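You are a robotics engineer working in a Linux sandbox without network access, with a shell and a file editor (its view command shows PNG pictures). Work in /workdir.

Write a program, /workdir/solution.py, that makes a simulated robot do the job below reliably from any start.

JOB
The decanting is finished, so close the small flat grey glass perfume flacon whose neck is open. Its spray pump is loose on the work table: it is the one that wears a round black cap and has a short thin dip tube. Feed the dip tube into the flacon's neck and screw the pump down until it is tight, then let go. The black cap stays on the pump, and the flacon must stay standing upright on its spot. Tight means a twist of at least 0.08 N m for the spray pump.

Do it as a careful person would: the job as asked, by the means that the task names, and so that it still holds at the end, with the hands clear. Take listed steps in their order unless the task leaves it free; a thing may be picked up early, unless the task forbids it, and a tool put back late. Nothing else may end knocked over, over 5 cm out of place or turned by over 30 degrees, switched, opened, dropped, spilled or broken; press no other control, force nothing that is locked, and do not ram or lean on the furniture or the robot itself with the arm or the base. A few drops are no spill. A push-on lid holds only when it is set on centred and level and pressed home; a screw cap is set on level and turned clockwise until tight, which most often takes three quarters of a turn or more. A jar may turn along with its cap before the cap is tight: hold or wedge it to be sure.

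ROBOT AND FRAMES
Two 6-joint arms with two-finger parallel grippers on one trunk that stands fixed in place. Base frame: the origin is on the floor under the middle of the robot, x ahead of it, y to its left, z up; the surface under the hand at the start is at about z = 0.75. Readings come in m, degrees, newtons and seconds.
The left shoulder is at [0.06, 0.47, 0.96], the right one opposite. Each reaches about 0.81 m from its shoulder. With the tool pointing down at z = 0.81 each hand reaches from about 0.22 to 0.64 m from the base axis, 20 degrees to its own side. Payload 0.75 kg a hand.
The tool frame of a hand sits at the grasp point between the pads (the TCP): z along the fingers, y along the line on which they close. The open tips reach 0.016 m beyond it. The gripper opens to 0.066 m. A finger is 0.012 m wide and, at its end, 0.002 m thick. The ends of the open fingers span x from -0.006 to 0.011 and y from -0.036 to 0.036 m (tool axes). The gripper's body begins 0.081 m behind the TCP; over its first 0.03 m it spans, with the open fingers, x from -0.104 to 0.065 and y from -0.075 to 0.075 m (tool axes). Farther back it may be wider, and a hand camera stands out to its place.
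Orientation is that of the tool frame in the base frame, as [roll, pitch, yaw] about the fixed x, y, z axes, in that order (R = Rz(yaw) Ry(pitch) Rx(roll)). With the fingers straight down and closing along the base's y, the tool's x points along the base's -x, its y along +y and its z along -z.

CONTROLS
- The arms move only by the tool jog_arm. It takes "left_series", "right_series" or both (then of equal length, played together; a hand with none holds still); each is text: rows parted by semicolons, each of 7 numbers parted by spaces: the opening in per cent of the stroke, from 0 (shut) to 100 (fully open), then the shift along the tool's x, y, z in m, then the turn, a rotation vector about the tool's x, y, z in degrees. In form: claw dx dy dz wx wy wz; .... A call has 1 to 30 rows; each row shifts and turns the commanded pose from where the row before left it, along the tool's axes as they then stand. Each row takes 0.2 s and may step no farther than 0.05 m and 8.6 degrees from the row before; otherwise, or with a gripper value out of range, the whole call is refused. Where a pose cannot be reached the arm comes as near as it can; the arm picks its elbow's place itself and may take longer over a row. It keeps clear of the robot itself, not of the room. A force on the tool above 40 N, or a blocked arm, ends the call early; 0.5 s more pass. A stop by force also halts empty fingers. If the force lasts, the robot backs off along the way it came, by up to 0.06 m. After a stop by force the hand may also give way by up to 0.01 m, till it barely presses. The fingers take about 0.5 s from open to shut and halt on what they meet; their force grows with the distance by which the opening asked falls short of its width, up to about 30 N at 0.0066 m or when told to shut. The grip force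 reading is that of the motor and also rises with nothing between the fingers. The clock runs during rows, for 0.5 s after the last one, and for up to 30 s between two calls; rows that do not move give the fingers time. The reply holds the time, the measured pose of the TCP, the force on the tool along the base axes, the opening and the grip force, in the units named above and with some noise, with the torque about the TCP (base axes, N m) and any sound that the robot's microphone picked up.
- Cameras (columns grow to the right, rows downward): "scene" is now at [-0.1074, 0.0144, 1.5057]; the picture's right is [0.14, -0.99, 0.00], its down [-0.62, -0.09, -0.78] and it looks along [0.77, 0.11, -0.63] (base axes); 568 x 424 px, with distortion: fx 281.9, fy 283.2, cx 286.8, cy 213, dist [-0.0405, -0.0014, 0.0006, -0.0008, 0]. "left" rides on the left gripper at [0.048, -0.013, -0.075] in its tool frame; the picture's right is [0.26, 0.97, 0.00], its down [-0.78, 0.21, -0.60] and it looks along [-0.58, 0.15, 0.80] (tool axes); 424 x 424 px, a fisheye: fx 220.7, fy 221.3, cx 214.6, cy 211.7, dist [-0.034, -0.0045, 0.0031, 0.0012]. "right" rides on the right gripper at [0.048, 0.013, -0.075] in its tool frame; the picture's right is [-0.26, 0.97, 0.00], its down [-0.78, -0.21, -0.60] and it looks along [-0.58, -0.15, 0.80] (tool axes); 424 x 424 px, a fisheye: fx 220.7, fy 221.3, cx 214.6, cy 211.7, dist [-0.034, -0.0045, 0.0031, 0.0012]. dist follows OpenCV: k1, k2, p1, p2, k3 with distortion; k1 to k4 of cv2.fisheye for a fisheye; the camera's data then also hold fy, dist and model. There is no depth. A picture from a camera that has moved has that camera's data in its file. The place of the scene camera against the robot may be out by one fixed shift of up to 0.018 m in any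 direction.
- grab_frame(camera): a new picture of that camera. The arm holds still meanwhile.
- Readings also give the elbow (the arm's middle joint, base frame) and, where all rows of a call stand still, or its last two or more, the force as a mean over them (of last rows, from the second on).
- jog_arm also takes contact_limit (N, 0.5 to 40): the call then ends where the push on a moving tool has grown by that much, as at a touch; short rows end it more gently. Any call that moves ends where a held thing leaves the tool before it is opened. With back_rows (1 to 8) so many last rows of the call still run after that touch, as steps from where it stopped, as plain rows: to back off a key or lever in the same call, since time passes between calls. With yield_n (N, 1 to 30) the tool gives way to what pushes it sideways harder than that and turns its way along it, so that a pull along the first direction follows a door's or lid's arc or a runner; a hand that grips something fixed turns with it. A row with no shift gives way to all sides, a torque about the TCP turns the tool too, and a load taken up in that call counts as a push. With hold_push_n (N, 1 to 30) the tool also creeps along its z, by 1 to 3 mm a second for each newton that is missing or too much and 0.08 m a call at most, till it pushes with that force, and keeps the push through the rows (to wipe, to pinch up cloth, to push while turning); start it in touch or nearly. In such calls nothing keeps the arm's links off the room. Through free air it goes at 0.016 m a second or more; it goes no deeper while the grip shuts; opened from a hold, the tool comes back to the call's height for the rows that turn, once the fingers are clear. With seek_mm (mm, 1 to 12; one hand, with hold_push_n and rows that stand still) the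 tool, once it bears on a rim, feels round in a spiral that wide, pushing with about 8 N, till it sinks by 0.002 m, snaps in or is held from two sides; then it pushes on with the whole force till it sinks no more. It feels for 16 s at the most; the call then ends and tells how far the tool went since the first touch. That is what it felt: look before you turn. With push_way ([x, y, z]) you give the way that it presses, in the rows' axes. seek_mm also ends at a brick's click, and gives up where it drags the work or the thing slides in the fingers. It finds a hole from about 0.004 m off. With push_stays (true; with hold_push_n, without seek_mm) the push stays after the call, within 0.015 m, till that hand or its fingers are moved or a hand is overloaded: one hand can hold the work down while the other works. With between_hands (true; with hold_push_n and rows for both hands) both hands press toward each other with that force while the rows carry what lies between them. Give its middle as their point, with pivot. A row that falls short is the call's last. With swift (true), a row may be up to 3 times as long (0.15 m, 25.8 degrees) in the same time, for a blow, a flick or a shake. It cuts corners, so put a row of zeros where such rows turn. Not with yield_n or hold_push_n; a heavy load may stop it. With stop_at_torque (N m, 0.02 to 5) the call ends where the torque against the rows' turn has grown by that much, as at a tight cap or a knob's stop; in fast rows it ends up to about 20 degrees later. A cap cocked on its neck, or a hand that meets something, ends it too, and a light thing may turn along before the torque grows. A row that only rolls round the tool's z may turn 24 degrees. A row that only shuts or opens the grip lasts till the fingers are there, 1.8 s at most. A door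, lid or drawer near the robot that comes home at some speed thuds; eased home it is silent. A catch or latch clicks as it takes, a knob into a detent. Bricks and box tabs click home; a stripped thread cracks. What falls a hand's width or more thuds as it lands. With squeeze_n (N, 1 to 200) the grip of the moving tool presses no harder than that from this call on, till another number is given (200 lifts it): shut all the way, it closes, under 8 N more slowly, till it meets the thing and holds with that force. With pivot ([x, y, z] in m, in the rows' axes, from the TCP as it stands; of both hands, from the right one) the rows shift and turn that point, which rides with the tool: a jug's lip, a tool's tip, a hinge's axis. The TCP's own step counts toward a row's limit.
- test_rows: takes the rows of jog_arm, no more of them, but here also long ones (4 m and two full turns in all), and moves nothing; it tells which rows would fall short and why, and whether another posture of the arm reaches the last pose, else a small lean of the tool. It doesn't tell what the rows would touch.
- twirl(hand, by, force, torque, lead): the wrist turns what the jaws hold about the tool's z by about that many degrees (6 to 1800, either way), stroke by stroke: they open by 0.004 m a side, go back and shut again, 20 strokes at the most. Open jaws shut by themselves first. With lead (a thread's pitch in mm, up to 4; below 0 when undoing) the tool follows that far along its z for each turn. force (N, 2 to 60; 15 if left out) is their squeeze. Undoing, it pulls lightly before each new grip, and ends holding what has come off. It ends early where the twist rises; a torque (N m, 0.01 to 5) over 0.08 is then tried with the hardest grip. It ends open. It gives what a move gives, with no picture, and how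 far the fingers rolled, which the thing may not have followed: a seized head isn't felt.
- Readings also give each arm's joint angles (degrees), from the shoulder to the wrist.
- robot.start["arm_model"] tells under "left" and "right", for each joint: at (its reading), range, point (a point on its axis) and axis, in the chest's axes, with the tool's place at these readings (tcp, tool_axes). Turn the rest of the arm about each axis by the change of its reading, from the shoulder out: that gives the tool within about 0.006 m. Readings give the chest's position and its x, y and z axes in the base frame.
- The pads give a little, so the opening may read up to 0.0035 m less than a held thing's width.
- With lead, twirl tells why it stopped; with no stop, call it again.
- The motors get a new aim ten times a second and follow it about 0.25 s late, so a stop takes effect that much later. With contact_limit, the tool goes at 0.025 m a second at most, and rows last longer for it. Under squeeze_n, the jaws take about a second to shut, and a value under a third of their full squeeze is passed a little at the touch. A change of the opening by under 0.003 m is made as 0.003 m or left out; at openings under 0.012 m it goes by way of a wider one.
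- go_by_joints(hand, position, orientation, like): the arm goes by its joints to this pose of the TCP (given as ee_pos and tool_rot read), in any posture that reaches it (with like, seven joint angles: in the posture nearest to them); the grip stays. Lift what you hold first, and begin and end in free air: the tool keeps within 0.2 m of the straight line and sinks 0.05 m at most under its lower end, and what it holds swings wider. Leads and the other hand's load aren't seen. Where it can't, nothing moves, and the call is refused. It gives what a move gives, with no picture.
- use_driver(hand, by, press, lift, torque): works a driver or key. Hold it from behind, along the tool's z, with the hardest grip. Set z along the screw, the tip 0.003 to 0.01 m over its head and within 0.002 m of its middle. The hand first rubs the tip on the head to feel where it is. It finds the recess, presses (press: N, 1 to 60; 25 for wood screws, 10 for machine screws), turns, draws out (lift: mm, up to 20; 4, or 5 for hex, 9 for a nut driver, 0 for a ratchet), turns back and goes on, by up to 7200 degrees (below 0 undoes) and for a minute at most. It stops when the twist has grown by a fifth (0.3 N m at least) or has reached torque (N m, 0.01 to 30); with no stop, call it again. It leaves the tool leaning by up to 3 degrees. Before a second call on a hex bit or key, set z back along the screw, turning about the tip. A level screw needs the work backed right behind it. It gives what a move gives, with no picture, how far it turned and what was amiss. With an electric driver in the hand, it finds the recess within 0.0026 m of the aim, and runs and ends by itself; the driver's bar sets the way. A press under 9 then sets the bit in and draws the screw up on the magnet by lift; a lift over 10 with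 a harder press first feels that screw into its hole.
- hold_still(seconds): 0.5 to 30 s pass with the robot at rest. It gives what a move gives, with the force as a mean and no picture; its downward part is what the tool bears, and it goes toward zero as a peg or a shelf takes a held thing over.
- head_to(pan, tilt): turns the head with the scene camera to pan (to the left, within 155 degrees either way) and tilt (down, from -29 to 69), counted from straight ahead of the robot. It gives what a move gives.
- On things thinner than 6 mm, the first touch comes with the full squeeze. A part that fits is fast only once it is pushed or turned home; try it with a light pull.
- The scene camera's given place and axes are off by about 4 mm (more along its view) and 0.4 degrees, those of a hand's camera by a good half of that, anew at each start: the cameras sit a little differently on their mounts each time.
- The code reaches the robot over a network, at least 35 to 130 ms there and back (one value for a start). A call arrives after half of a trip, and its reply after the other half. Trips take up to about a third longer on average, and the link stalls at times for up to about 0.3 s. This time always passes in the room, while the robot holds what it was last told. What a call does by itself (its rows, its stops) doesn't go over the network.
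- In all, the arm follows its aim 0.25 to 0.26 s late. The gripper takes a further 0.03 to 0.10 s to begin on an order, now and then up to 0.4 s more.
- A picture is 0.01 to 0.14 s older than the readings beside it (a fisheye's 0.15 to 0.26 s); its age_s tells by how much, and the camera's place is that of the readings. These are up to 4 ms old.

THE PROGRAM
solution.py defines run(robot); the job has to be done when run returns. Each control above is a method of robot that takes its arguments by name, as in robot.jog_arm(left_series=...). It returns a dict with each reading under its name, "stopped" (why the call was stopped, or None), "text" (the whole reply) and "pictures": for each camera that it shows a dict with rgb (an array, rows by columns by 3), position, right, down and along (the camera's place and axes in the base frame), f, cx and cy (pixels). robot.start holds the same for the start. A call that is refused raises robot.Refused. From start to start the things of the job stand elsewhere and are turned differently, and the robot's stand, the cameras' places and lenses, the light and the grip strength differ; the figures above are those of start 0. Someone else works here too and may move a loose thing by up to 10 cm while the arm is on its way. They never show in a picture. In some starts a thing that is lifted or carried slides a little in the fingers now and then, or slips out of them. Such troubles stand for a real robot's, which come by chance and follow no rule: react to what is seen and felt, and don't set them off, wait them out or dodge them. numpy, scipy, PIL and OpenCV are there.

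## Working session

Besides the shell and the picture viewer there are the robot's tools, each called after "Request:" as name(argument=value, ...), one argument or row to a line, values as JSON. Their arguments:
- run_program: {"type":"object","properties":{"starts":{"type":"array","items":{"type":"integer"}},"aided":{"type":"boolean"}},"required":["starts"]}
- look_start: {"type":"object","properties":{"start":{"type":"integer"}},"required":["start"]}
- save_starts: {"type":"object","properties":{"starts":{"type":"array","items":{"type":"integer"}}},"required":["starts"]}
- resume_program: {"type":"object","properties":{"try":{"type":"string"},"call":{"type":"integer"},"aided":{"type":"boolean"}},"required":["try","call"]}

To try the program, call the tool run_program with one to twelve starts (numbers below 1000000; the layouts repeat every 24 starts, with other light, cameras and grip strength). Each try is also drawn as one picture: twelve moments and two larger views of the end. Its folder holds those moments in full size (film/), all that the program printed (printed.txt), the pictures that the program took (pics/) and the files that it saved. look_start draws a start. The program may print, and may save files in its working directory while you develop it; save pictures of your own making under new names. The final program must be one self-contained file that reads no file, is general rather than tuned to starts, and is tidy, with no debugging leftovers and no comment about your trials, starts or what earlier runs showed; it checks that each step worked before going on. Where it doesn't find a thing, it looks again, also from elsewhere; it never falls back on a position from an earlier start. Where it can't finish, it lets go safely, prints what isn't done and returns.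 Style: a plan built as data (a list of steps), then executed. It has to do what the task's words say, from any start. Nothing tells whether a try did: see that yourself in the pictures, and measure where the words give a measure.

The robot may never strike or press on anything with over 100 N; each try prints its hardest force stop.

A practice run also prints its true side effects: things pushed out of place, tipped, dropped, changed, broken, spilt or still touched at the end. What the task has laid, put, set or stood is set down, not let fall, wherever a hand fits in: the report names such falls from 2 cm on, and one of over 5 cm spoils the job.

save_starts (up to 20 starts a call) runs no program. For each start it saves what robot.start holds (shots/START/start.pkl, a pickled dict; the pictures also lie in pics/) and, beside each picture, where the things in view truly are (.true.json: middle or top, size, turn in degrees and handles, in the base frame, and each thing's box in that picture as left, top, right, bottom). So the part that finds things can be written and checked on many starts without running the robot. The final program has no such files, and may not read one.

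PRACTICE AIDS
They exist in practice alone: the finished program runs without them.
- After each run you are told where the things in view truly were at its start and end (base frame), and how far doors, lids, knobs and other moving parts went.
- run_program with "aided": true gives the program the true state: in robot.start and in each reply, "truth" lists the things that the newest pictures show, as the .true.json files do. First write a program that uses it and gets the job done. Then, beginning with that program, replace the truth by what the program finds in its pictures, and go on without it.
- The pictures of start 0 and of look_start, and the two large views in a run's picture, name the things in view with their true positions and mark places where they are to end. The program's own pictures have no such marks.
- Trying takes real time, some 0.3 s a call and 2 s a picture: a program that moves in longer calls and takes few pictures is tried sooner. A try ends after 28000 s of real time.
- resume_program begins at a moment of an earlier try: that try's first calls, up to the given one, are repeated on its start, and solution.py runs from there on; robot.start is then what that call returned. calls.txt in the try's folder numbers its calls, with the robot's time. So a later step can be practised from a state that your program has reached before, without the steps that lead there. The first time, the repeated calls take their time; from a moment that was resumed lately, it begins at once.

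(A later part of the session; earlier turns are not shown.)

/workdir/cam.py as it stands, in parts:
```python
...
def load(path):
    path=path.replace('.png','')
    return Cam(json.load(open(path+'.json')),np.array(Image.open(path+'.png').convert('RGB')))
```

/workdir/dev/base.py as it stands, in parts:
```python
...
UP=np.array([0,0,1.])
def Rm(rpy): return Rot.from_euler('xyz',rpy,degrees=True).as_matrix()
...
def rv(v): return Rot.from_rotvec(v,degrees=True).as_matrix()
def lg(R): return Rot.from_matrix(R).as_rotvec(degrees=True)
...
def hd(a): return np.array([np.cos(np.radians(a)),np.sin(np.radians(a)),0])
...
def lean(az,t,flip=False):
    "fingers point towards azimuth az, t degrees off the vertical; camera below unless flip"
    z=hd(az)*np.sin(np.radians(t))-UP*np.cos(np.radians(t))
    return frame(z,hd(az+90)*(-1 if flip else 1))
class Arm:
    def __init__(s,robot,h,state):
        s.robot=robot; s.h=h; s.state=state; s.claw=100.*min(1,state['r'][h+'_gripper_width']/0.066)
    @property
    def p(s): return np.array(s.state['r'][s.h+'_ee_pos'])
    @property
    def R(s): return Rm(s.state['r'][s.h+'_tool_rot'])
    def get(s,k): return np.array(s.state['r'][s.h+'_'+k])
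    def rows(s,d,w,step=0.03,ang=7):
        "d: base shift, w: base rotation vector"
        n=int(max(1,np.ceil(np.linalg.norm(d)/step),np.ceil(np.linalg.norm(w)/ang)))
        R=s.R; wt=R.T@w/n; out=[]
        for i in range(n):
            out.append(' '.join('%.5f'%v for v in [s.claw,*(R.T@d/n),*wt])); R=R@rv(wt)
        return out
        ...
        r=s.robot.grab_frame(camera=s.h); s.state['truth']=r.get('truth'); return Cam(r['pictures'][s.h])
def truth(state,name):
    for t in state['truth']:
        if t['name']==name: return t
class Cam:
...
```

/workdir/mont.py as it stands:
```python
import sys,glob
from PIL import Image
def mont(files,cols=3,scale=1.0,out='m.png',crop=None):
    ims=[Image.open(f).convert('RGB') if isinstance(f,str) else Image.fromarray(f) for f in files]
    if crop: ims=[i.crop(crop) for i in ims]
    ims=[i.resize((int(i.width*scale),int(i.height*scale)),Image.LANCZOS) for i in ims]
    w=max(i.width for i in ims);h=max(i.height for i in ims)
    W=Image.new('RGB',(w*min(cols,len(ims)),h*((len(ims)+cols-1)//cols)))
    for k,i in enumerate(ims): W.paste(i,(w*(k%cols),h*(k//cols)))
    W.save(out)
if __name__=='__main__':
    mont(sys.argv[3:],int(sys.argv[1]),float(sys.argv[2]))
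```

```bash
cd /workdir; cat > dev/kin.py <<'E'
def Rz(a):
    c,s=np.cos(a),np.sin(a); return np.array([[c,-s,0],[s,c,0],[0,0,1]])
def Ry(a):
    c,s=np.cos(a),np.sin(a); return np.array([[c,0,s],[0,1,0],[-s,0,c]])
class Kin:
    def __init__(s,start,h):
        m=start['arm_model'][h]; P=np.array(m['point']); s.sg=-1 if h=='left' else 1
        s.sh=np.array(start['chest position'])+P[1]
        s.L1=np.linalg.norm(P[3]-P[1]); s.L2=np.linalg.norm(P[5]-P[3]); s.L3=np.linalg.norm(np.array(m['tcp'])-P[5])
        s.off=np.arccos((P[3]-P[1])[2]/s.L1)*np.sign((P[3]-P[1])@hd(s.sg*m['at'][0]))-np.radians(m['at'][1])
        s.lim=np.delete(np.array(m['range']),2,0)
    def fk(s,q,full=False):
        q=np.radians(q); B=Rz(s.sg*q[0])
        e=s.sh+B@Ry(q[1]+s.off)[:,2]*s.L1; F=B@Ry(q[1]+q[2]); w=e+F[:,2]*s.L2
        G=F@Rz(s.sg*q[3]); R=G@Ry(q[4])@Rz(s.sg*q[5]); p=w+R[:,2]*s.L3
        if full:
            ax=np.array([s.sg*UP,B[:,1],B[:,1],s.sg*F[:,2],G[:,1],s.sg*R[:,2]]); pt=np.array([s.sh,s.sh,e,w,w,w])
            return np.vstack([np.cross(ax,p-pt).T,ax.T]),e,w
        return p,R
    def ik_all(s,p,R):
        w=p-R[:,2]*s.L3-s.sh; r=np.hypot(w[0],w[1]); d=np.linalg.norm(w); az=np.arctan2(w[1],w[0])
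        c=(d*d-s.L1**2-s.L2**2)/(2*s.L1*s.L2)
        if abs(c)>1: return []
        b=np.arccos(c); up=np.arctan2(r,w[2])-np.arctan2(s.L2*np.sin(b),s.L1+s.L2*np.cos(b))
        M=(Rz(az)@Ry(up+b)).T@R; out=[]
        for k in (1,-1):
            out.append(np.degrees([s.sg*az,up-s.off,b+s.off,s.sg*np.arctan2(k*M[1,2],k*M[0,2]),k*np.arccos(np.clip(M[2,2],-1,1)),s.sg*np.arctan2(k*M[2,1],-k*M[2,0])]))
        return out
    def ik(s,p,R,near):
        o=s.ik_all(p,R)
        return min(o,key=lambda q:np.abs(q-near).sum()) if o else None
    def margin(s,q): return min((q-s.lim[:,0]).min(),(s.lim[:,1]-q).min())
E
cat dev/base.py dev/kin.py > solution.py; cat >> solution.py <<'E'
def run(robot):
    rng=np.random.default_rng(1); log=[]
    for h,sg in (('right',-1),('left',1)):
        K=Kin(robot.start,h); r=robot.start
        cp,cR=np.array(r[h+'_ee_pos']),Rm(r[h+'_tool_rot']); qc=np.delete(r[h+'_joint angles'],2)
        print(K.fk(qc)[0]-cp, K.ik(cp,cR,qc)-qc,K.L1,K.L2,K.L3,np.degrees(K.off))
        qc=K.ik(cp,cR,qc); q0=qc.copy()
        def go(q,tag,still=1):
            nonlocal cp,cR,qc
            n=int(max(1,np.ceil(np.abs(q-qc).max()/4))); rows=[]
            for i in range(1,n+1):
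                p,R=K.fk(qc+(q-qc)*i/n)
                rows.append('100 '+' '.join('%.6f'%v for v in [*(cR.T@(p-cp)),*lg(cR.T@R)])); cp,cR=p,R
            qc=q.copy(); rows+=['100 0 0 0 0 0 0']*still
            for i in range(0,len(rows),30): r=robot.jog_arm(**{h+'_series':';'.join(rows[i:i+30])})
            log.append((h,tag,qc.copy(),{k:v for k,v in r.items() if k.startswith(h) or k in('time','stopped')}))
        for k,(p,R) in enumerate([([0.36,sg*0.16,0.85],lean(-sg*45,0)),([0.44,sg*0.08,0.86],lean(-sg*45,10)),([0.40,sg*0.08,0.87],lean(-sg*20,55))]):
            q=K.ik(np.array(p),R,qc); go(q,'move')
            for sgn in (1,-1,-1,1):
                for i in range(6): go(qc+sgn*np.array([.25,.25,.25,.5,.5,.5])*[1,1,-1,1,1,1],('ramp',k))
            for i in range(3): go(qc,'wait',still=5)
            for i in range(8): go(q+rng.uniform(-2,2,6),'rand')
        go(q0,'move')
    pickle.dump(log,open('log.pkl','wb'))
E
```

```text
(no output)
```

Request:
run_program(
  starts=[9,2],
)

```text
start 9: the program crashed; ended at 203 s after 181 calls; force stops 0; side effects: none; picture: runs/005_start9/film.png
truly, at the start (base frame, m): small perfume flacon middle [0.336, -0.07, 0.776], turned -104.0 degrees; toner cap middle [0.601, -0.264, 0.918], turned 178.0 degrees; toner bottle middle [0.601, -0.264, 0.835], turned 178.0 degrees; flacon cap middle [0.579, -0.179, 0.764], turned 93.0 degrees; round flacon cap middle [0.474, 0.02, 0.76], turned -114.0 degrees; sample cap middle [0.633, -0.239, 0.815], turned 90.0 degrees; flacon cap middle [0.583, -0.071, 0.764], turned 84.0 degrees; white-capped sample tube middle [0.633, -0.239, 0.781], turned 90.0 degrees; wide sample cap middle [0.658, -0.26, 0.813], turned 90.0 degrees; green perfume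 flacon middle [0.631, -0.176, 0.764], turned 93.0 degrees; black perfume flacon middle [0.636, -0.077, 0.764], turned 84.0 degrees; dropper cap middle [0.646, -0.001, 0.806], turned 125.0 degrees; test tube middle [0.596, 0.067, 0.832], turned 90.0 degrees; test tube middle [0.602, 0.142, 0.832], turned 90.0 degrees; test tube middle [0.6, 0.117, 0.832], turned 90.0 degrees; test tube middle [0.603, 0.167, 0.832], turned 90.0 degrees
truly, at the end (base frame, m): small perfume flacon middle [0.336, -0.07, 0.776], turned -104.0 degrees; round flacon cap middle [0.474, 0.02, 0.76], turned -114.0 degrees; test tube middle [0.596, 0.067, 0.832], turned 90.0 degrees; test tube middle [0.598, 0.092, 0.832], turned 90.0 degrees; test tube middle [0.6, 0.117, 0.832], turned 90.0 degrees; test tube middle [0.602, 0.142, 0.832], turned 90.0 degrees; test tube middle [0.603, 0.167, 0.832], turned 90.0 degrees; test tube rack middle [0.613, 0.104, 0.786], turned 86.0 degrees; dropper cap middle [0.646, -0.001, 0.806], turned 125.0 degrees; dropper cap middle [0.666, 0.034, 0.804], turned 120.0 degrees; flacon cap middle [0.583, -0.071, 0.764], turned 84.0 degrees; dropper bottle middle [0.646, -0.001, 0.785], turned 125.0 degrees; dropper bottle middle [0.666, 0.034, 0.783], turned 120.0 degrees; toner cap middle [0.601, -0.264, 0.918], turned 178.0 degrees; black perfume flacon middle [0.636, -0.077, 0.764], turned 84.0 degrees; toner bottle middle [0.601, -0.264, 0.835], turned 178.0 degrees
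[0.     0.0002 0.0005] [-0.0457  0.0214  0.0748  0.0663 -0.0483  0.0569] 0.3058362633828761 0.3000019333271038 0.19972213197339947 11.223297583430835
[-0.     -0.0001 -0.0002] [-0.0191 -0.0644  0.0455  0.029  -0.0634 -0.0267] 0.3058543607666891 0.30001943270395004 0.19971527232537825 11.228413392072246
Traceback (most recent call last):
  File "solution.py", line 136, in run
    for i in range(8): go(q+rng.uniform(-2,2,6),'rand')
                       ~~^^^^^^^^^^^^^^^^^^^^^^^^^^^^^^
  File "solution.py", line 129, in go
    for i in range(0,len(rows),30): r=robot.jog_arm(**{h+'_series':';'.join(rows[i:i+30])})
                                      ~~~~~~~~~~~~~^^^^^^^^^^^^^^^^^^^^^^^^^^^^^^^^^^^^^^^^
Refused: row 1 steps farther than a row can; nothing moved

start 2: the program crashed; ended at 218 s after 182 calls; force stops 0; side effects: none; picture: runs/005_start2/film.png
truly, at the start (base frame, m): small perfume flacon middle [0.291, -0.074, 0.776], turned -40.0 degrees; round flacon cap middle [0.474, 0.02, 0.76], turned -114.0 degrees; test tube middle [0.598, 0.092, 0.832], turned 90.0 degrees; test tube middle [0.596, 0.067, 0.832], turned 90.0 degrees; test tube middle [0.6, 0.117, 0.832], turned 90.0 degrees; test tube middle [0.602, 0.142, 0.832], turned 90.0 degrees; test tube middle [0.603, 0.167, 0.832], turned 90.0 degrees; square sample cap middle [0.631, 0.14, 0.842], turned 86.0 degrees; square sample cap middle [0.632, 0.165, 0.838], turned 98.0 degrees; test tube rack middle [0.613, 0.104, 0.786], turned 86.0 degrees; dropper cap middle [0.646, -0.001, 0.806], turned 125.0 degrees; flacon cap middle [0.583, -0.071, 0.764], turned 84.0 degrees; dropper cap middle [0.666, 0.034, 0.804], turned 120.0 degrees; dropper bottle middle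 [0.646, -0.001, 0.785], turned 125.0 degrees; toner cap middle [0.601, -0.264, 0.918], turned 178.0 degrees; dropper bottle middle [0.666, 0.034, 0.783], turned 120.0 degrees
truly, at the end (base frame, m): small perfume flacon middle [0.291, -0.074, 0.776], turned -40.0 degrees; round flacon cap middle [0.474, 0.02, 0.76], turned -114.0 degrees; test tube middle [0.596, 0.067, 0.832], turned 90.0 degrees; test tube middle [0.598, 0.092, 0.832], turned 90.0 degrees; test tube middle [0.6, 0.117, 0.832], turned 90.0 degrees; test tube middle [0.602, 0.142, 0.832], turned 90.0 degrees; test tube middle [0.603, 0.167, 0.832], turned 90.0 degrees; test tube rack middle [0.613, 0.104, 0.786], turned 86.0 degrees; square sample cap middle [0.631, 0.14, 0.842], turned 86.0 degrees; square sample cap middle [0.632, 0.165, 0.838], turned 98.0 degrees; dropper cap middle [0.646, -0.001, 0.806], turned 125.0 degrees; dropper cap middle [0.666, 0.034, 0.804], turned 120.0 degrees; flacon cap middle [0.583, -0.071, 0.764], turned 84.0 degrees; dropper bottle middle [0.646, -0.001, 0.785], turned 125.0 degrees; dropper bottle middle [0.666, 0.034, 0.783], turned 120.0 degrees; black perfume flacon middle [0.636, -0.077, 0.764], turned 84.0 degrees
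[0.     0.0002 0.0006] [-0.0141 -0.0688  0.2115  0.0067 -0.1597 -0.0146] 0.3058497833904742 0.3000817222024694 0.19971206773753056 11.222434445562165
[ 0.0002 -0.0001  0.0002] [ 0.0473  0.0199  0.0085 -0.0652  0.0518  0.0427] 0.3058752850427769 0.30002628218207816 0.19981626560417948 11.21908125635281
Traceback (most recent call last):
  File "solution.py", line 136, in run
    for i in range(8): go(q+rng.uniform(-2,2,6),'rand')
                       ~~^^^^^^^^^^^^^^^^^^^^^^^^^^^^^^
  File "solution.py", line 129, in go
    for i in range(0,len(rows),30): r=robot.jog_arm(**{h+'_series':';'.join(rows[i:i+30])})
                                      ~~~~~~~~~~~~~^^^^^^^^^^^^^^^^^^^^^^^^^^^^^^^^^^^^^^^^
Refused: row 1 steps farther than a row can; nothing moved
```

```bash
cd /workdir; sed -i 's|np.abs(q-qc).max()/4|np.abs(q-qc).sum()/8|; s|np.abs(q-qc).sum()/8)))|np.abs(q-qc)@[1.5,1.5,1.2,1,1,1]/7)))|' solution.py; grep -n "n=int(max(1,np.ceil(np.abs" solution.py
```

```text
124:            n=int(max(1,np.ceil(np.abs(q-qc)@[1.5,1.5,1.2,1,1,1]/7))); rows=[]
```

Request:
run_program(
  starts=[2],
  aided=true,
)

```text
start 2: the program ran to its end; ended at 303 s after 222 calls; force stops 0; side effects: none; picture: runs/006_start2/film.png
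truly, at the start (base frame, m): small perfume flacon middle [0.291, -0.074, 0.776], turned -40.0 degrees; round flacon cap middle [0.474, 0.02, 0.76], turned -114.0 degrees; test tube middle [0.598, 0.092, 0.832], turned 90.0 degrees; test tube middle [0.596, 0.067, 0.832], turned 90.0 degrees; test tube middle [0.6, 0.117, 0.832], turned 90.0 degrees; test tube middle [0.602, 0.142, 0.832], turned 90.0 degrees; test tube middle [0.603, 0.167, 0.832], turned 90.0 degrees; square sample cap middle [0.631, 0.14, 0.842], turned 86.0 degrees; square sample cap middle [0.632, 0.165, 0.838], turned 98.0 degrees; test tube rack middle [0.613, 0.104, 0.786], turned 86.0 degrees; dropper cap middle [0.646, -0.001, 0.806], turned 125.0 degrees; flacon cap middle [0.583, -0.071, 0.764], turned 84.0 degrees; dropper cap middle [0.666, 0.034, 0.804], turned 120.0 degrees; dropper bottle middle [0.646, -0.001, 0.785], turned 125.0 degrees; toner cap middle [0.601, -0.264, 0.918], turned 178.0 degrees; dropper bottle middle [0.666, 0.034, 0.783], turned 120.0 degrees
truly, at the end (base frame, m): small perfume flacon middle [0.291, -0.074, 0.776], turned -40.0 degrees; round flacon cap middle [0.474, 0.02, 0.76], turned -114.0 degrees; test tube middle [0.598, 0.092, 0.832], turned 90.0 degrees; test tube middle [0.596, 0.067, 0.832], turned 90.0 degrees; test tube middle [0.6, 0.117, 0.832], turned 90.0 degrees; test tube middle [0.602, 0.142, 0.832], turned 90.0 degrees; test tube middle [0.603, 0.167, 0.832], turned 90.0 degrees; square sample cap middle [0.631, 0.14, 0.842], turned 86.0 degrees; square sample cap middle [0.632, 0.165, 0.838], turned 98.0 degrees; test tube rack middle [0.613, 0.104, 0.786], turned 86.0 degrees; dropper cap middle [0.646, -0.001, 0.806], turned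 125.0 degrees; flacon cap middle [0.583, -0.071, 0.764], turned 84.0 degrees; dropper cap middle [0.666, 0.034, 0.804], turned 120.0 degrees; dropper bottle middle [0.646, -0.001, 0.785], turned 125.0 degrees; toner cap middle [0.601, -0.264, 0.918], turned 178.0 degrees; dropper bottle middle [0.666, 0.034, 0.783], turned 120.0 degrees
[0.     0.0002 0.0006] [-0.0141 -0.0688  0.2115  0.0067 -0.1597 -0.0146] 0.3058497833904742 0.3000817222024694 0.19971206773753056 11.222434445562165
[ 0.0002 -0.0001  0.0002] [ 0.0473  0.0199  0.0085 -0.0652  0.0518  0.0427] 0.3058752850427769 0.30002628218207816 0.19981626560417948 11.21908125635281
```

```bash
cd /workdir; ls runs runs/006*
```

```text
runs:
003_start9
004_start9
005_start2
005_start9
006_start2

runs/006_start2:
calls.txt
film
film.png
log.pkl
pics
printed.txt
solution.py
```

```bash
cd /workdir; python3 -c "import matplotlib; print(matplotlib.__version__)"; cat > an1.py <<'E'
exec(open('dev/base.py').read()); exec(open('dev/kin.py').read())
np.set_printoptions(precision=2,suppress=True,linewidth=160)
log=pickle.load(open('runs/006_start2/log.pkl','rb')); S=pickle.load(open('shots/2/start.pkl','rb'))
for h in ('right','left'):
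    K=Kin(S,h); E=[];T=[]
    for k,(hh,tag,qc,r) in enumerate(log):
        if hh!=h: continue
        q=np.delete(r[h+'_joint angles'],2); J=K.fk(q,True)[0]; tau=-J.T@np.r_[r[h+'_ft_force'],r[h+'_ft_torque']]
        q2=K.ik(np.array(r[h+'_ee_pos']),Rm(r[h+'_tool_rot']),q)
        if h=='right' and k<36: print(tag,qc-q,tau,(K.fk(q)[0]-r[h+'_ee_pos'])*1000)
        E.append(qc-q);T.append(tau)
    E=np.array(E);T=np.array(T)
    for j in range(6):
        a=np.polyfit(E[:,j],T[:,j],1); print(h,j,'k Nm/deg',a,'res',np.std(T[:,j]-np.polyval(a,E[:,j])).round(3),'range',np.percentile(E[:,j],[3,20,80,97]))
E
python3 an1.py
```

```text
move [ 0.03  0.81  0.41 -0.2  -0.53  0.13] [ 0.29  2.03  1.75 -0.02  0.1  -0.06] [ 0.09 -0.23  0.19]
('ramp', 0) [ 0.18  0.76  0.06 -0.4  -0.03  0.53] [ 0.28  1.17 -0.56  0.28 -0.65  0.1 ] [-0.55 -0.19 -0.01]
('ramp', 0) [ 0.13  0.61 -0.09 -0.1  -0.23  0.53] [-0.06 -0.81 -4.82  0.19 -2.7   0.1 ] [-0.3   0.05 -0.16]
('ramp', 0) [ 0.08  0.66 -0.24 -0.1  -0.13  0.33] [ 0.06 -0.95 -4.56  0.26 -2.46  0.08] [-0.42  0.21  0.23]
('ramp', 0) [ 0.13  0.61 -0.19  0.1  -0.03  0.33] [ 0.33 -0.7  -4.42  0.34 -2.53  0.08] [-0.05 -0.2   0.16]
('ramp', 0) [ 0.18  0.56 -0.14 -0.2  -0.23  0.43] [-0.04 -0.97 -4.63  0.22 -2.52  0.05] [-0.1  -0.21 -0.02]
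('ramp', 0) [ 0.03  0.61 -0.09  0.   -0.13  0.33] [ 0.19 -0.11 -3.21  0.28 -2.01  0.07] [-0.25 -0.1   0.08]
('ramp', 0) [-0.22  0.36  0.16 -0.3  -0.53 -0.17] [-0.2   0.01 -2.2  -0.14 -1.8  -0.03] [-0.27  0.03  0.04]
('ramp', 0) [-0.27  0.11  0.41 -0.2  -0.53 -0.37] [-0.24  1.3   1.56 -0.34  0.28 -0.12] [-0.23 -0.18  0.2 ]
('ramp', 0) [-0.22 -0.24  0.56 -0.1  -0.43 -0.37] [-0.11  1.55  2.58 -0.25  0.88 -0.09] [-0.07  0.36 -0.1 ]
('ramp', 0) [-0.07 -0.49  0.41 -0.5  -0.13 -0.07] [-0.5   1.27  3.04 -0.42  1.29 -0.11] [-0.52 -0.11 -0.42]
('ramp', 0) [-0.02 -0.64  0.26 -0.4  -0.13  0.03] [-0.22  0.57  3.35 -0.25  1.79 -0.08] [ 0.23 -0.33  0.32]
('ramp', 0) [-0.17 -0.89  0.31 -0.5  -0.13 -0.07] [-0.32  0.24  3.58 -0.27  2.05 -0.08] [ 0.06 -0.24  0.51]
('ramp', 0) [-0.12 -1.14  0.46 -0.4  -0.53  0.03] [-0.22 -0.01  3.13 -0.28  1.92 -0.08] [-0.04 -0.44  0.07]
('ramp', 0) [-0.07 -1.39  0.41 -0.6  -0.13  0.03] [-0.36 -0.24  4.16 -0.3   2.64 -0.12] [-0.13  0.05  0.14]
('ramp', 0) [-0.22 -1.64  0.56 -0.3  -0.43  0.03] [-0.27 -0.34  4.51 -0.2   2.99 -0.1 ] [-0.08 -0.06 -0.07]
('ramp', 0) [-0.17 -1.59  0.41 -0.5  -0.53  0.03] [-0.14 -0.08  4.86 -0.19  3.02 -0.09] [-0.05 -0.24 -0.15]
('ramp', 0) [-0.22 -1.54  0.36 -0.4  -0.43  0.03] [-0.18 -0.96  3.85 -0.17  2.88 -0.08] [-0.11 -0.04  0.26]
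('ramp', 0) [-0.17 -1.69  0.61 -0.6  -0.93  0.03] [-0.05 -0.41  3.81 -0.17  2.46 -0.14] [ 0.02 -0.43  0.14]
('ramp', 0) [-0.02 -1.34  0.26 -0.1  -0.23  0.43] [ 0.35 -1.36  2.08  0.13  1.98 -0.01] [-0.02 -0.09  0.47]
('ramp', 0) [-0.07 -1.09  0.01 -0.1  -0.43  0.33] [ 0.13 -2.82 -2.18  0.15 -0.1   0.06] [-0.43 -0.12  0.09]
('ramp', 0) [-0.12 -0.84 -0.14  0.1  -0.13  0.13] [ 0.18 -2.26 -1.85  0.21 -0.09  0.12] [-0.27  0.24  0.3 ]
('ramp', 0) [-0.07 -0.59 -0.29 -0.1   0.07  0.33] [-0.06 -2.35 -2.62  0.06 -0.56  0.08] [-0.28  0.32 -0.1 ]
('ramp', 0) [-0.12 -0.34 -0.44  0.    0.07  0.13] [-0.34 -2.33 -3.46 -0.04 -1.17  0.09] [-0.29  0.11 -0.17]
('ramp', 0) [ 0.03 -0.09  0.11  0.1  -0.23  0.33] [-0.08 -1.23 -4.05  0.16 -1.99  0.09] [0.2  0.16 0.05]
wait [-0.07 -0.09  0.11  0.1  -0.33  0.23] [ 0.16 -0.53 -1.89  0.2  -0.87  0.07] [-0.58 -0.17 -0.54]
wait [-0.07 -0.09  0.21  0.1  -0.33  0.23] [-0.2  -0.3  -1.37 -0.02 -0.65  0.05] [-0.15  0.18 -0.2 ]
wait [-0.07 -0.09  0.21  0.1  -0.33  0.23] [ 0.11 -0.26 -1.28  0.24 -0.62  0.1 ] [-0.15 -0.02 -0.2 ]
rand [-0.02  0.72 -0.31 -0.11 -0.38  0.12] [-0.02 -0.73 -4.66  0.18 -2.96  0.02] [-0.38 -0.39 -0.  ]
rand [-0.06 -1.45  0.61 -0.19 -0.01  0.18] [ 0.09 -0.43  3.79 -0.06  3.01 -0.06] [-0.36 -0.02  0.17]
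rand [-0.15  0.07 -0.27 -0.39 -0.29  0.14] [-0.24 -1.49 -3.66  0.   -2.19  0.02] [-0.33 -0.09  0.07]
rand [-0.26 -1.64  0.51 -0.28 -0.29  0.45] [-0.33 -1.17  3.01 -0.15  2.79  0.01] [-0.25 -0.26  0.06]
rand [ 0.08  0.21 -0.12 -0.29 -0.48  0.21] [ 0.08 -1.01 -3.92  0.1  -2.51  0.03] [0.1  0.25 0.07]
rand [-0.31 -1.62  0.21 -0.09 -0.27 -0.  ] [ 0.04 -2.45  1.16  0.15  2.07  0.08] [-0.19 -0.04  0.25]
rand [-0.21  0.03 -0.35 -0.45 -0.06  0.24] [-0.25 -1.58 -3.52 -0.31 -1.68 -0.09] [ 0.09 -0.17 -0.11]
rand [ 0.   -1.05  0.37 -0.16 -0.28  0.04] [0.24 0.41 4.32 0.19 2.48 0.03] [-0.45 -0.11 -0.24]
right 0 k Nm/deg [2.51 0.1 ] res 0.604 range [-0.29 -0.21  0.04  0.18]
right 1 k Nm/deg [ 0.91 -0.35] res 1.381 range [-1.99 -1.48  0.33  0.72]
right 2 k Nm/deg [ 6.83 -1.25] res 2.02 range [-0.41 -0.13  0.5   0.65]
right 3 k Nm/deg [0.24 0.05] res 0.297 range [-0.95 -0.56 -0.1   0.1 ]
right 4 k Nm/deg [-0.47 -0.15] res 1.907 range [-0.68 -0.45  0.    0.27]
right 5 k Nm/deg [ 0.07 -0.02] res 0.077 range [-0.36  0.01  0.43  0.91]
left 0 k Nm/deg [ 2.45 -0.03] res 0.715 range [-0.36 -0.22  0.09  0.18]
left 1 k Nm/deg [ 0.67 -0.74] res 1.444 range [-1.79 -1.33  0.55  0.91]
left 2 k Nm/deg [ 6.8  -0.31] res 2.122 range [-0.63 -0.3   0.41  0.64]
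left 3 k Nm/deg [0.58 0.08] res 0.307 range [-0.6  -0.4   0.09  0.3 ]
left 4 k Nm/deg [-0.7 -0.1] res 2.084 range [-0.56 -0.31  0.33  0.56]
left 5 k Nm/deg [0.14 0.01] res 0.078 range [-0.44 -0.23  0.23  0.51]Traceback (most recent call last):
  File "<string>", line 1, in <module>
    import matplotlib; print(matplotlib.__version__)
    ^^^^^^^^^^^^^^^^^
ModuleNotFoundError: No module named 'matplotlib'
```

```bash
cd /workdir; python3 - <<'E'
s=open('dev/base.py').read()
a=s.index('class Arm:'); b=s.index('def truth')
open('dev/base.py','w').write(s[:a]+s[b:])
E
cat > dev/arm.py <<'E'
PLAY=np.array([0.12,1.0,0.3,0.2,0.2,0.25])
class Arm:
    def __init__(s,robot,h,st):
        s.robot=robot; s.h=h; s.st=st; s.K=Kin(robot.start,h); s.claw=100.*min(1,s.get('gripper_width')/0.066)
        s.qc=s.q; s.side=np.zeros(6); s.mid=np.zeros(6)
    def get(s,k): return np.array(s.st['r'][s.h+'_'+k])
    @property
    def p(s): return s.get('ee_pos')
    @property
    def R(s): return Rm(s.get('tool_rot'))
    @property
    def q(s):
        q=np.delete(s.get('joint angles'),2); p,R=s.K.fk(q); J=s.K.fk(q,True)[0]
        W=np.array([1e4]*3+[600]*3); A=np.vstack([np.radians(J)*W[:,None],np.eye(6)*10])
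        e=np.r_[(s.p-p),np.radians(lg(s.R@R.T))]*W
        return q+np.linalg.lstsq(A,np.r_[e,np.zeros(6)],rcond=None)[0]
    def rows(s,path,speed=1.0):
        out=[]; q0=s.qc; cp,cR=s.K.fk(q0)
        for q1 in path:
            n=1
            while True:
                P=[s.K.fk(q0+(q1-q0)*i/n) for i in range(n+1)]
                big=max(max(np.linalg.norm(b[0]-a[0])/0.045,np.linalg.norm(lg(a[1].T@b[1]))/8.2) for a,b in zip(P,P[1:]))
                big=max(big,np.abs(q1-q0).max()/n/10)/speed
                if big<=1: break
                n=max(n+1,int(n*big))
            for p,R in P[1:]:
                out.append('%.2f '%s.claw+' '.join('%.6f'%v for v in [*(cR.T@(p-cp)),*lg(cR.T@R)])); cp,cR=p,R
            q0=q1
        return out
    def command(s,path,speed=1.0,still=0,**kw):
        rows=s.rows(path,speed)+['%.2f 0 0 0 0 0 0'%s.claw]*still
        before=s.q
        for i in range(0,len(rows),30):
            r=s.st['r']=s.robot.jog_arm(**{s.h+'_series':';'.join(rows[i:i+30])},**kw)
            if r.get('truth'): s.st['truth']=r['truth']
            if r['stopped']: break
        if len(path): s.qc=np.array(path[-1])
        q=s.q
        if r['stopped'] or np.abs(s.qc-q).max()>6:
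            print('  resync',s.h,r['stopped'],s.qc-q); s.qc=q+s.mid; s.side[:]=0
        return r
    def follow(s,path,speed=1.0,free=True,**kw):
        "path of wanted joint readings"
        q=s.q; q0=q; cmd=[]; side=s.side.copy(); off=s.qc-q
        for t in path:
            d=t-q; mv=np.abs(d)>0.03; sg=np.sign(d)
            flip=mv&(sg!=side)
            new=np.where(flip,s.mid+0.85*PLAY*sg,off)
            if np.any(np.abs(new-off)>0.5) and np.abs(d).max()>0.6: cmd.append(q+new)
            off=new; side=np.where(mv,sg,side); cmd.append(t+off); q=t
        r=s.command(cmd,speed,**kw)
        if not r['stopped']:
            s.side=side
            if free:
                q=s.q; went=np.abs(q-q0)>0.4
                s.mid=np.where(went,s.qc-q-PLAY*side,s.mid)
        return r
    def line(s,p,R=None,step=0.03):
        q=s.q; p0,R0=s.K.fk(q); R=R0 if R is None else R; w=lg(R@R0.T)
        n=int(max(1,np.ceil(np.linalg.norm(p-p0)/step),np.ceil(np.linalg.norm(w)/8))); out=[]
        for i in range(1,n+1):
            q=s.K.ik(p0+(p-p0)*i/n,rv(w*i/n)@R0,q); out.append(q)
        return out
    def trim(s,p,R,tol=0.0006,n=4,**kw):
        for i in range(n):
            e=p-s.p; w=lg(R@s.R.T)
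            if np.linalg.norm(e)<tol and np.linalg.norm(w)<0.8: break
            q=s.q; J=np.radians(s.K.fk(q,True)[0]); W=np.array([1/0.0003]*3+[57.3/0.5]*3)
            b=np.r_[e,np.radians(w)]*W; A=J*W[:,None]; best=None
            for keep in ([0,1,2,3,4,5],[0,2,3,4,5],[0,3,4,5]):
                M=np.vstack([A[:,keep],np.eye(len(keep))*0.7]); bb=np.r_[b,np.zeros(len(keep))]
                x=np.linalg.lstsq(M,bb,rcond=None)[0]; d=np.zeros(6); d[keep]=x
                c=((M@x-bb)**2).sum()+((d*s.side<-0.03)*np.array([0,3,1,0,0,0])).sum()
                if best is None or c<best[0]: best=c,d
            s.follow([q+best[1]],still=1,**kw)
        return i
    def to(s,p,R=None,tol=None,speed=1.0,still=1,**kw):
        p=np.array(p,float); R=s.R if R is None else R
        r=s.follow(s.line(p,R),speed,still=still,**kw); e0=(s.p-p)*1000
        if tol and not r['stopped']:
            n=s.trim(p,R,tol); print('   to',s.h,p,'first',e0.round(1),'n',n,'last',((s.p-p)*1000).round(1),lg(s.R@R.T).round(1))
        return r
    def swing(s,p,R,**kw):
        q=s.q; o=[x for x in s.K.ik_all(np.array(p,float),R) if s.K.margin(x)>3]
        if not o: print('no ik',p); return None
        return s.follow([min(o,key=lambda x:np.abs(x-q).sum())],still=1,**kw)
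    def grip(s,w,still=1,**kw):
        s.claw=100*w/0.066
        return s.command([],still=still,**kw)
    def look(s):
        r=s.robot.grab_frame(camera=s.h)
        if r.get('truth'): s.st['truth']=r['truth']
        return Cam(r['pictures'][s.h])
E
cat dev/base.py dev/kin.py dev/arm.py > solution.py; cat >> solution.py <<'E'
def run(robot):
    st={'r':robot.start,'truth':robot.start['truth']}; L=Arm(robot,'left',st); A=Arm(robot,'right',st)
    F=np.array(truth(st,'small perfume flacon')['centre']); yaw=truth(st,'small perfume flacon')['yaw']; P=np.array(truth(st,'round flacon cap')['centre'])
    robot.head_to(pan=0,tilt=55)
    A.swing([0.33,-0.13,0.97],lean(25,22)); L.swing([0.33,0.13,0.97],lean(-25,22))
    A.look(); L.look(); robot.grab_frame(camera='scene')
    for x in (0.12,0.18,0.21,0.24):
        q=A.q; path=[A.K.ik(np.array([x,-0.1,z]),lean(60,0),q) for z in (0.97,0.9,0.86,0.83,0.8,0.77)]
        print(x,robot.test_rows(right_series=';'.join(A.rows(path)[:30]))['text'][:330])
    for H,O,sg in ((A,L,-1),(L,A,1)):
        O.swing([0.25,-sg*0.25,1.0],lean(sg*50,10))
        d=P-H.K.sh; az=np.degrees(np.arctan2(d[1],d[0]))
        H.swing(P-hd(az)*0.03+UP*0.12,lean(az,30)); H.look()
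        d=F-H.K.sh; az=np.degrees(np.arctan2(d[1],d[0])); N=F+UP*0.026
        H.swing(N+UP*0.10-hd(az)*0.02,lean(az,20)); H.look()
        H.to(N+UP*0.035-hd(az)*0.01,lean(az,15),tol=0.0006); H.look()
        H.swing(N+UP*0.052,lean(az+20,60)); H.look()
        H.to(N+UP*0.052+[0.002,-0.002,-0.002],lean(az+20,60),tol=0.0006)
        H.to(N+UP*0.025,lean(az+20,60),tol=0.0006); H.look()
        H.to(N+UP*0.02-hd(az+20)*0.04,lean(az+20,60)); H.look()
        H.to(N+UP*0.10-hd(az+20)*0.04,lean(az+20,60))
E
```

```text
(no output)
```

Request:
run_program(
  starts=[10,4],
  aided=true,
)

```text
start 10: the program ran to its end; ended at 55 s after 56 calls; force stops 0; side effects: none; picture: runs/007_start10/film.png
truly, at the start (base frame, m): small perfume flacon middle [0.441, -0.063, 0.776], turned -121.0 degrees; toner cap middle [0.601, -0.264, 0.918], turned 178.0 degrees; round flacon cap middle [0.474, 0.02, 0.76], turned -114.0 degrees; flacon cap middle [0.579, -0.179, 0.764], turned 93.0 degrees; toner bottle middle [0.601, -0.264, 0.835], turned 178.0 degrees; flacon cap middle [0.583, -0.071, 0.764], turned 84.0 degrees; sample cap middle [0.633, -0.239, 0.815], turned 90.0 degrees; test tube middle [0.596, 0.067, 0.832], turned 90.0 degrees; sample cap middle [0.642, -0.261, 0.814], turned 90.0 degrees; white-capped sample tube middle [0.633, -0.239, 0.781], turned 90.0 degrees; dropper cap middle [0.646, -0.001, 0.806], turned 125.0 degrees; green perfume flacon middle [0.631, -0.176, 0.764], turned 93.0 degrees; test tube middle [0.598, 0.092, 0.832], turned 90.0 degrees; black perfume flacon middle [0.636, -0.077, 0.764], turned 84.0 degrees; test tube middle [0.6, 0.117, 0.832], turned 90.0 degrees; test tube middle [0.602, 0.142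, 0.832], turned 90.0 degrees
truly, at the end (base frame, m): small perfume flacon middle [0.441, -0.063, 0.776], turned -121.0 degrees; spray pump middle [0.451, 0.03, 0.76], turned -114.0 degrees; round flacon cap middle [0.474, 0.02, 0.76], turned -114.0 degrees; flacon cap middle [0.583, -0.071, 0.764], turned 84.0 degrees; test tube middle [0.596, 0.067, 0.832], turned 90.0 degrees; test tube middle [0.598, 0.092, 0.832], turned 90.0 degrees; dropper cap middle [0.646, -0.001, 0.806], turned 125.0 degrees; test tube middle [0.6, 0.117, 0.832], turned 90.0 degrees; flacon cap middle [0.579, -0.179, 0.764], turned 93.0 degrees; wide sample cap middle [0.627, 0.09, 0.82], turned 90.0 degrees; dropper bottle middle [0.646, -0.001, 0.785], turned 125.0 degrees; test tube middle [0.602, 0.142, 0.832], turned 90.0 degrees; black perfume flacon middle [0.636, -0.077, 0.764], turned 84.0 degrees; test tube rack middle [0.613, 0.104, 0.786], turned 86.0 degrees; gold-capped sample vial middle [0.627, 0.09, 0.787], turned 90.0 degrees; dropper cap middle [0.666, 0.034, 0.804], turned 120.0 degrees
truly, parts that move: silver button slides from 0 (shut) to 3 (open) mm: -0 at the start, -0 to -0 on the way, -0 at the end
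0.12 right hand would fall short: row 10, 11, 12 (row 10: the arm would meet the robot's body; short by 0.019 m and 0.0 degrees; no clear posture reaches the last pose from here)
0.18 right hand would fall short: row 10, 11, 12 (row 10: the arm would meet the robot's body; short by 0.017 m and 0.0 degrees; no clear posture reaches the last pose from here)
0.21 right hand would fall short: row 10, 11, 12 (row 10: the arm would meet the robot's body; short by 0.015 m and 0.0 degrees; no clear posture reaches the last pose from here)
0.24 right hand would fall short: row 12 (row 12: the arm would meet the robot's body; short by 0.009 m and 0.0 degrees; no clear posture reaches the last pose from here; it does with the tool turned by [-13.0, 8.0, 0.0] degrees about the base axes)
   to right [ 0.4342 -0.0703  0.837 ] first [-0.6 -1.6  3. ] n 3 last [ 0.3 -1.  -0.4] [-0.4  0.1  0. ]
   to right [ 0.443 -0.065  0.852] first [-0.2 -0.1  2.2] n 3 last [ 0.3 -0.4 -0.7] [0.3 0.2 0.3]
   to right [ 0.441 -0.063  0.827] first [ 0.2 -0.4  0.1] n 0 last [ 0.2 -0.4  0.1] [-0.1 -0.1 -0.1]
   to left [ 0.4352 -0.0549  0.837 ] first [-0.1  0.4 -1.1] n 2 last [ 0.  -0.3 -0.3] [ 0.3  0.2 -0.1]
   to left [ 0.443 -0.065  0.852] first [-0.3  1.4  1.7] n 2 last [ 0.2  0.2 -0.4] [-0.   0.4  0.5]
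   to left [ 0.441 -0.063  0.827] first [ 0.4 -1.8  4. ] n 3 last [-0.1 -0.5 -0.5] [ 0.5 -0.7  0. ]

start 4: the program ran to its end; ended at 62 s after 60 calls; force stops 1, the hardest at 40 N; side effects: none; picture: runs/007_start4/film.png
truly, at the start (base frame, m): small perfume flacon middle [0.444, 0.059, 0.776], turned 131.0 degrees; large storage basket middle [0.526, 0.532, 0.83], turned 89.0 degrees; spray pump middle [0.501, 0.08, 0.76], turned -114.0 degrees; round flacon cap middle [0.524, 0.07, 0.76], turned -114.0 degrees; sample cap middle [0.5, 0.57, 0.818], turned 90.0 degrees; white wiping cloth middle [0.525, 0.47, 0.754], its own corners [[0.588, 0.413, 0.754], [0.571, 0.542, 0.754], [0.462, 0.527, 0.754], [0.48, 0.398, 0.755]], 100% lying open; test tube middle [0.653, 0.217, 0.832], turned 90.0 degrees; test tube middle [0.652, 0.192, 0.832], turned 90.0 degrees; toner cap middle [0.651, -0.214, 0.918], turned 178.0 degrees; slim glass vial middle [0.68, 0.396, 0.819], turned 88.0 degrees; slim glass vial middle [0.681, 0.414, 0.819], turned 88.0 degrees; sample cap middle [0.565, 0.575, 0.818], turned 90.0 degrees; test tube middle [0.65, 0.167, 0.832], turned 90.0 degrees; slim glass vial middle [0.683, 0.433, 0.819], turned 88.0 degrees; yellow-capped sample tube middle [0.5, 0.57, 0.785], turned 90.0 degrees; sample cap middle [0.54, 0.6, 0.818], turned 90.0 degrees
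truly, at the end (base frame, m): small perfume flacon middle [0.444, 0.059, 0.776], turned 131.0 degrees; spray pump middle [0.501, 0.08, 0.76], turned -114.0 degrees; round flacon cap middle [0.524, 0.07, 0.76], turned -114.0 degrees; test tube middle [0.646, 0.117, 0.832], turned 90.0 degrees; test tube middle [0.648, 0.142, 0.832], turned 90.0 degrees; test tube middle [0.65, 0.167, 0.832], turned 90.0 degrees; flacon cap middle [0.633, -0.021, 0.764], turned 84.0 degrees; test tube middle [0.652, 0.192, 0.832], turned 90.0 degrees; test tube rack middle [0.663, 0.154, 0.786], turned 86.0 degrees; test tube middle [0.653, 0.217, 0.832], turned 90.0 degrees; dropper cap middle [0.696, 0.049, 0.806], turned 125.0 degrees; yellow-capped sample vial middle [0.681, 0.19, 0.798], turned 86.0 degrees; dropper bottle middle [0.696, 0.049, 0.785], turned 125.0 degrees; dropper cap middle [0.716, 0.084, 0.804], turned 120.0 degrees; red-capped sample vial middle [0.682, 0.215, 0.796], turned 98.0 degrees; flacon cap middle [0.629, -0.129, 0.764], turned 93.0 degrees
0.12 right hand would fall short: row 10, 11, 12 (row 10: the arm would meet the robot's body; short by 0.017 m and 0.0 degrees; no clear posture reaches the last pose from here)
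0.18 right hand would fall short: row 10, 11, 12 (row 10: the arm would meet the robot's body; short by 0.016 m and 0.0 degrees; no clear posture reaches the last pose from here)
0.21 right hand would fall short: row 10, 11, 12 (row 10: the arm would meet the robot's body; short by 0.014 m and 0.0 degrees; no clear posture reaches the last pose from here)
0.24 right hand would fall short: row 12 (row 12: the arm would meet the robot's body; short by 0.006 m and 0.0 degrees; no clear posture reaches the last pose from here; it does with the tool turned by [-13.0, 8.0, 0.0] degrees about the base axes)
   to right [0.4381 0.0509 0.837 ] first [-0.9  1.2  6.8] n 3 last [-0.7 -1.9 -4.1] [-0.8  0.4  0.3]
  resync right stopped in row 4 (right hand): the force on the tool passed its limit at 40 N (the readings are from after the stop); the commanded pose is now the measured one [ -6.8066 -18.9656  48.5833 -78.8134 -92.0875  64.6949]
   to right [0.446 0.057 0.852] first [-0.3 -4.2 -0.7] n 3 last [ 1.  -0.8 -0.9] [-0.6 -0.2  0.3]
   to right [0.444 0.059 0.827] first [-0.6  0.9  0.6] n 3 last [0.3 0.  0.4] [0.2 0.1 0.1]
   to left [0.4372 0.0663 0.837 ] first [-0.6  0.7  3.4] n 3 last [-2.1  0.8 -1.4] [ 0.9  0.8 -0. ]
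   to left [0.446 0.057 0.852] first [-2.1  2.8 -1.2] n 3 last [ 0.7  0.6 -0.1] [-0.  -0.2  0.6]
   to left [0.444 0.059 0.827] first [ 1.9 -3.3  4.7] n 1 last [0.3 0.3 0.1] [ 0.  -0.  -0.2]
```

```bash
cd /workdir; ls runs
```

```text
003_start9
004_start9
005_start2
005_start9
006_start2
007_start10
007_start4
```

```bash
cd /workdir; python3 - <<'E'
from mont import *
import glob
f=[x for x in sorted(glob.glob('runs/007_start10/pics/*.png')) if '000' not in x and 'scene' not in x]
g=[x for x in sorted(glob.glob('runs/007_start4/pics/*.png')) if '000' not in x and 'scene' not in x]
print([x[-13:] for x in f],[x[-13:] for x in g])
mont(f[:1]+f[2:8]+f[10:11]+g[1:2]+g[7:8]+g[10:11]+g[13:14],4,1.0)
E
```

```text
['005_right.png', '/006_left.png', '014_right.png', '017_right.png', '024_right.png', '026_right.png', '034_right.png', '037_right.png', '/042_left.png', '/044_left.png', '/049_left.png', '/052_left.png', '/062_left.png', '/064_left.png'] ['005_right.png', '/006_left.png', '014_right.png', '017_right.png', '024_right.png', '026_right.png', '038_right.png', '040_right.png', '/046_left.png', '/048_left.png', '/055_left.png', '/058_left.png', '/067_left.png', '/069_left.png']
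```

View /workdir/m.png

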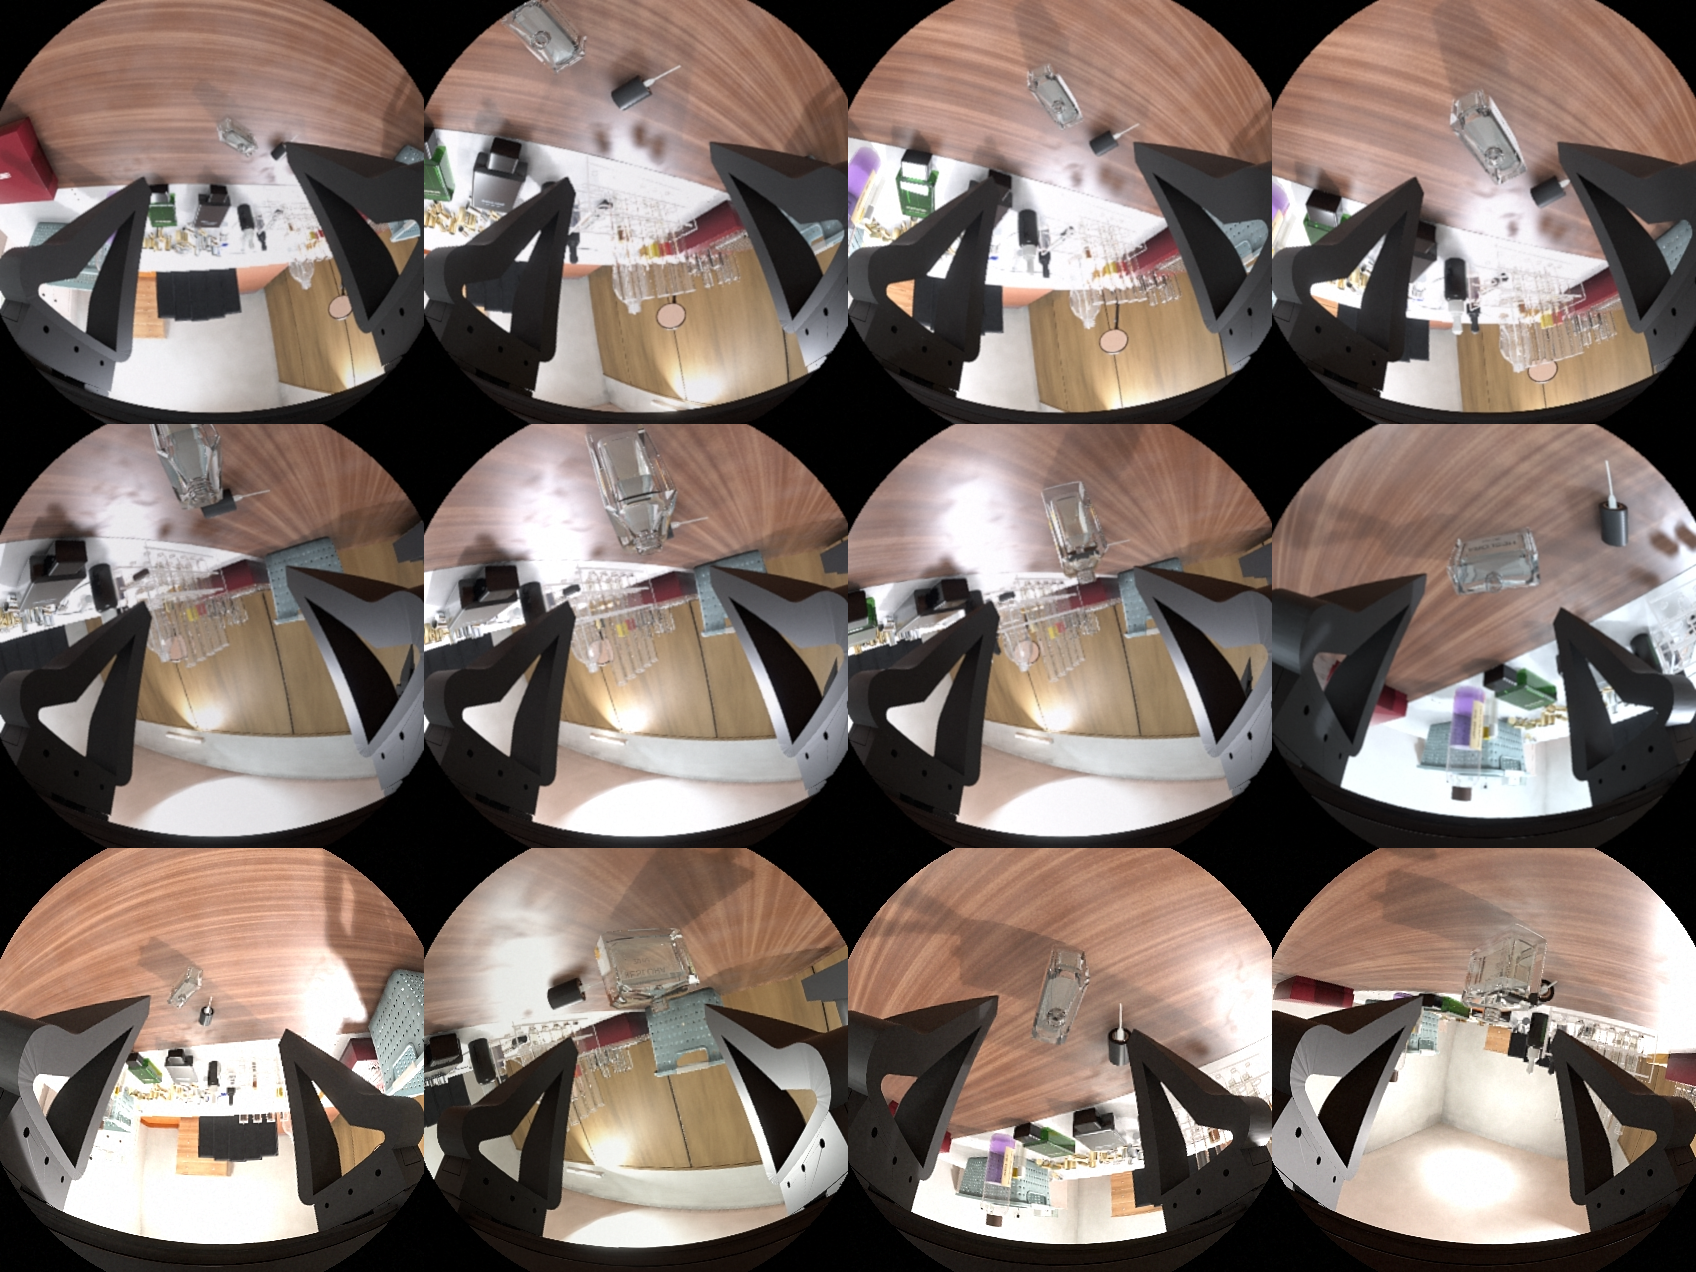

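```bash
cd /workdir; cat > an2.py <<'E'
from cam import *
from mont import mont
def crop(f,c,h=50,s=4):
    C=load(f); im=C.rgb; 
    M=np.array([[s,0,-(c[0]-h)*s],[0,s,-(c[1]-h)*s]],float)
    x=cv2.GaussianBlur(im.astype(np.float32),(0,0),0.8)+8; l=np.log(x)
    g=(2*l[...,1]-l[...,0]-l[...,2]); r=l[...,0]-l[...,1]
    W=lambda a:cv2.warpAffine(a,M,(2*h*s,2*h*s),flags=cv2.INTER_CUBIC)
    def gray(a):
        a=W(a); lo,hi=np.percentile(a,[1,99]); return np.repeat(np.clip((a-lo)/(hi-lo)*255,0,255).astype(np.uint8)[...,None],3,2)
    return W(im),gray(g),gray(-r)
L=[crop('runs/007_start10/pics/024_right',(212,135)),crop('runs/007_start10/pics/049_left',(222,138)),crop('runs/007_start4/pics/055_left',(214,148)),crop('runs/007_start4/pics/024_right',(214,135))]
mont([l[k] for k in range(3) for l in L],4)
E
python3 an2.py
```

```text
(no output)
```

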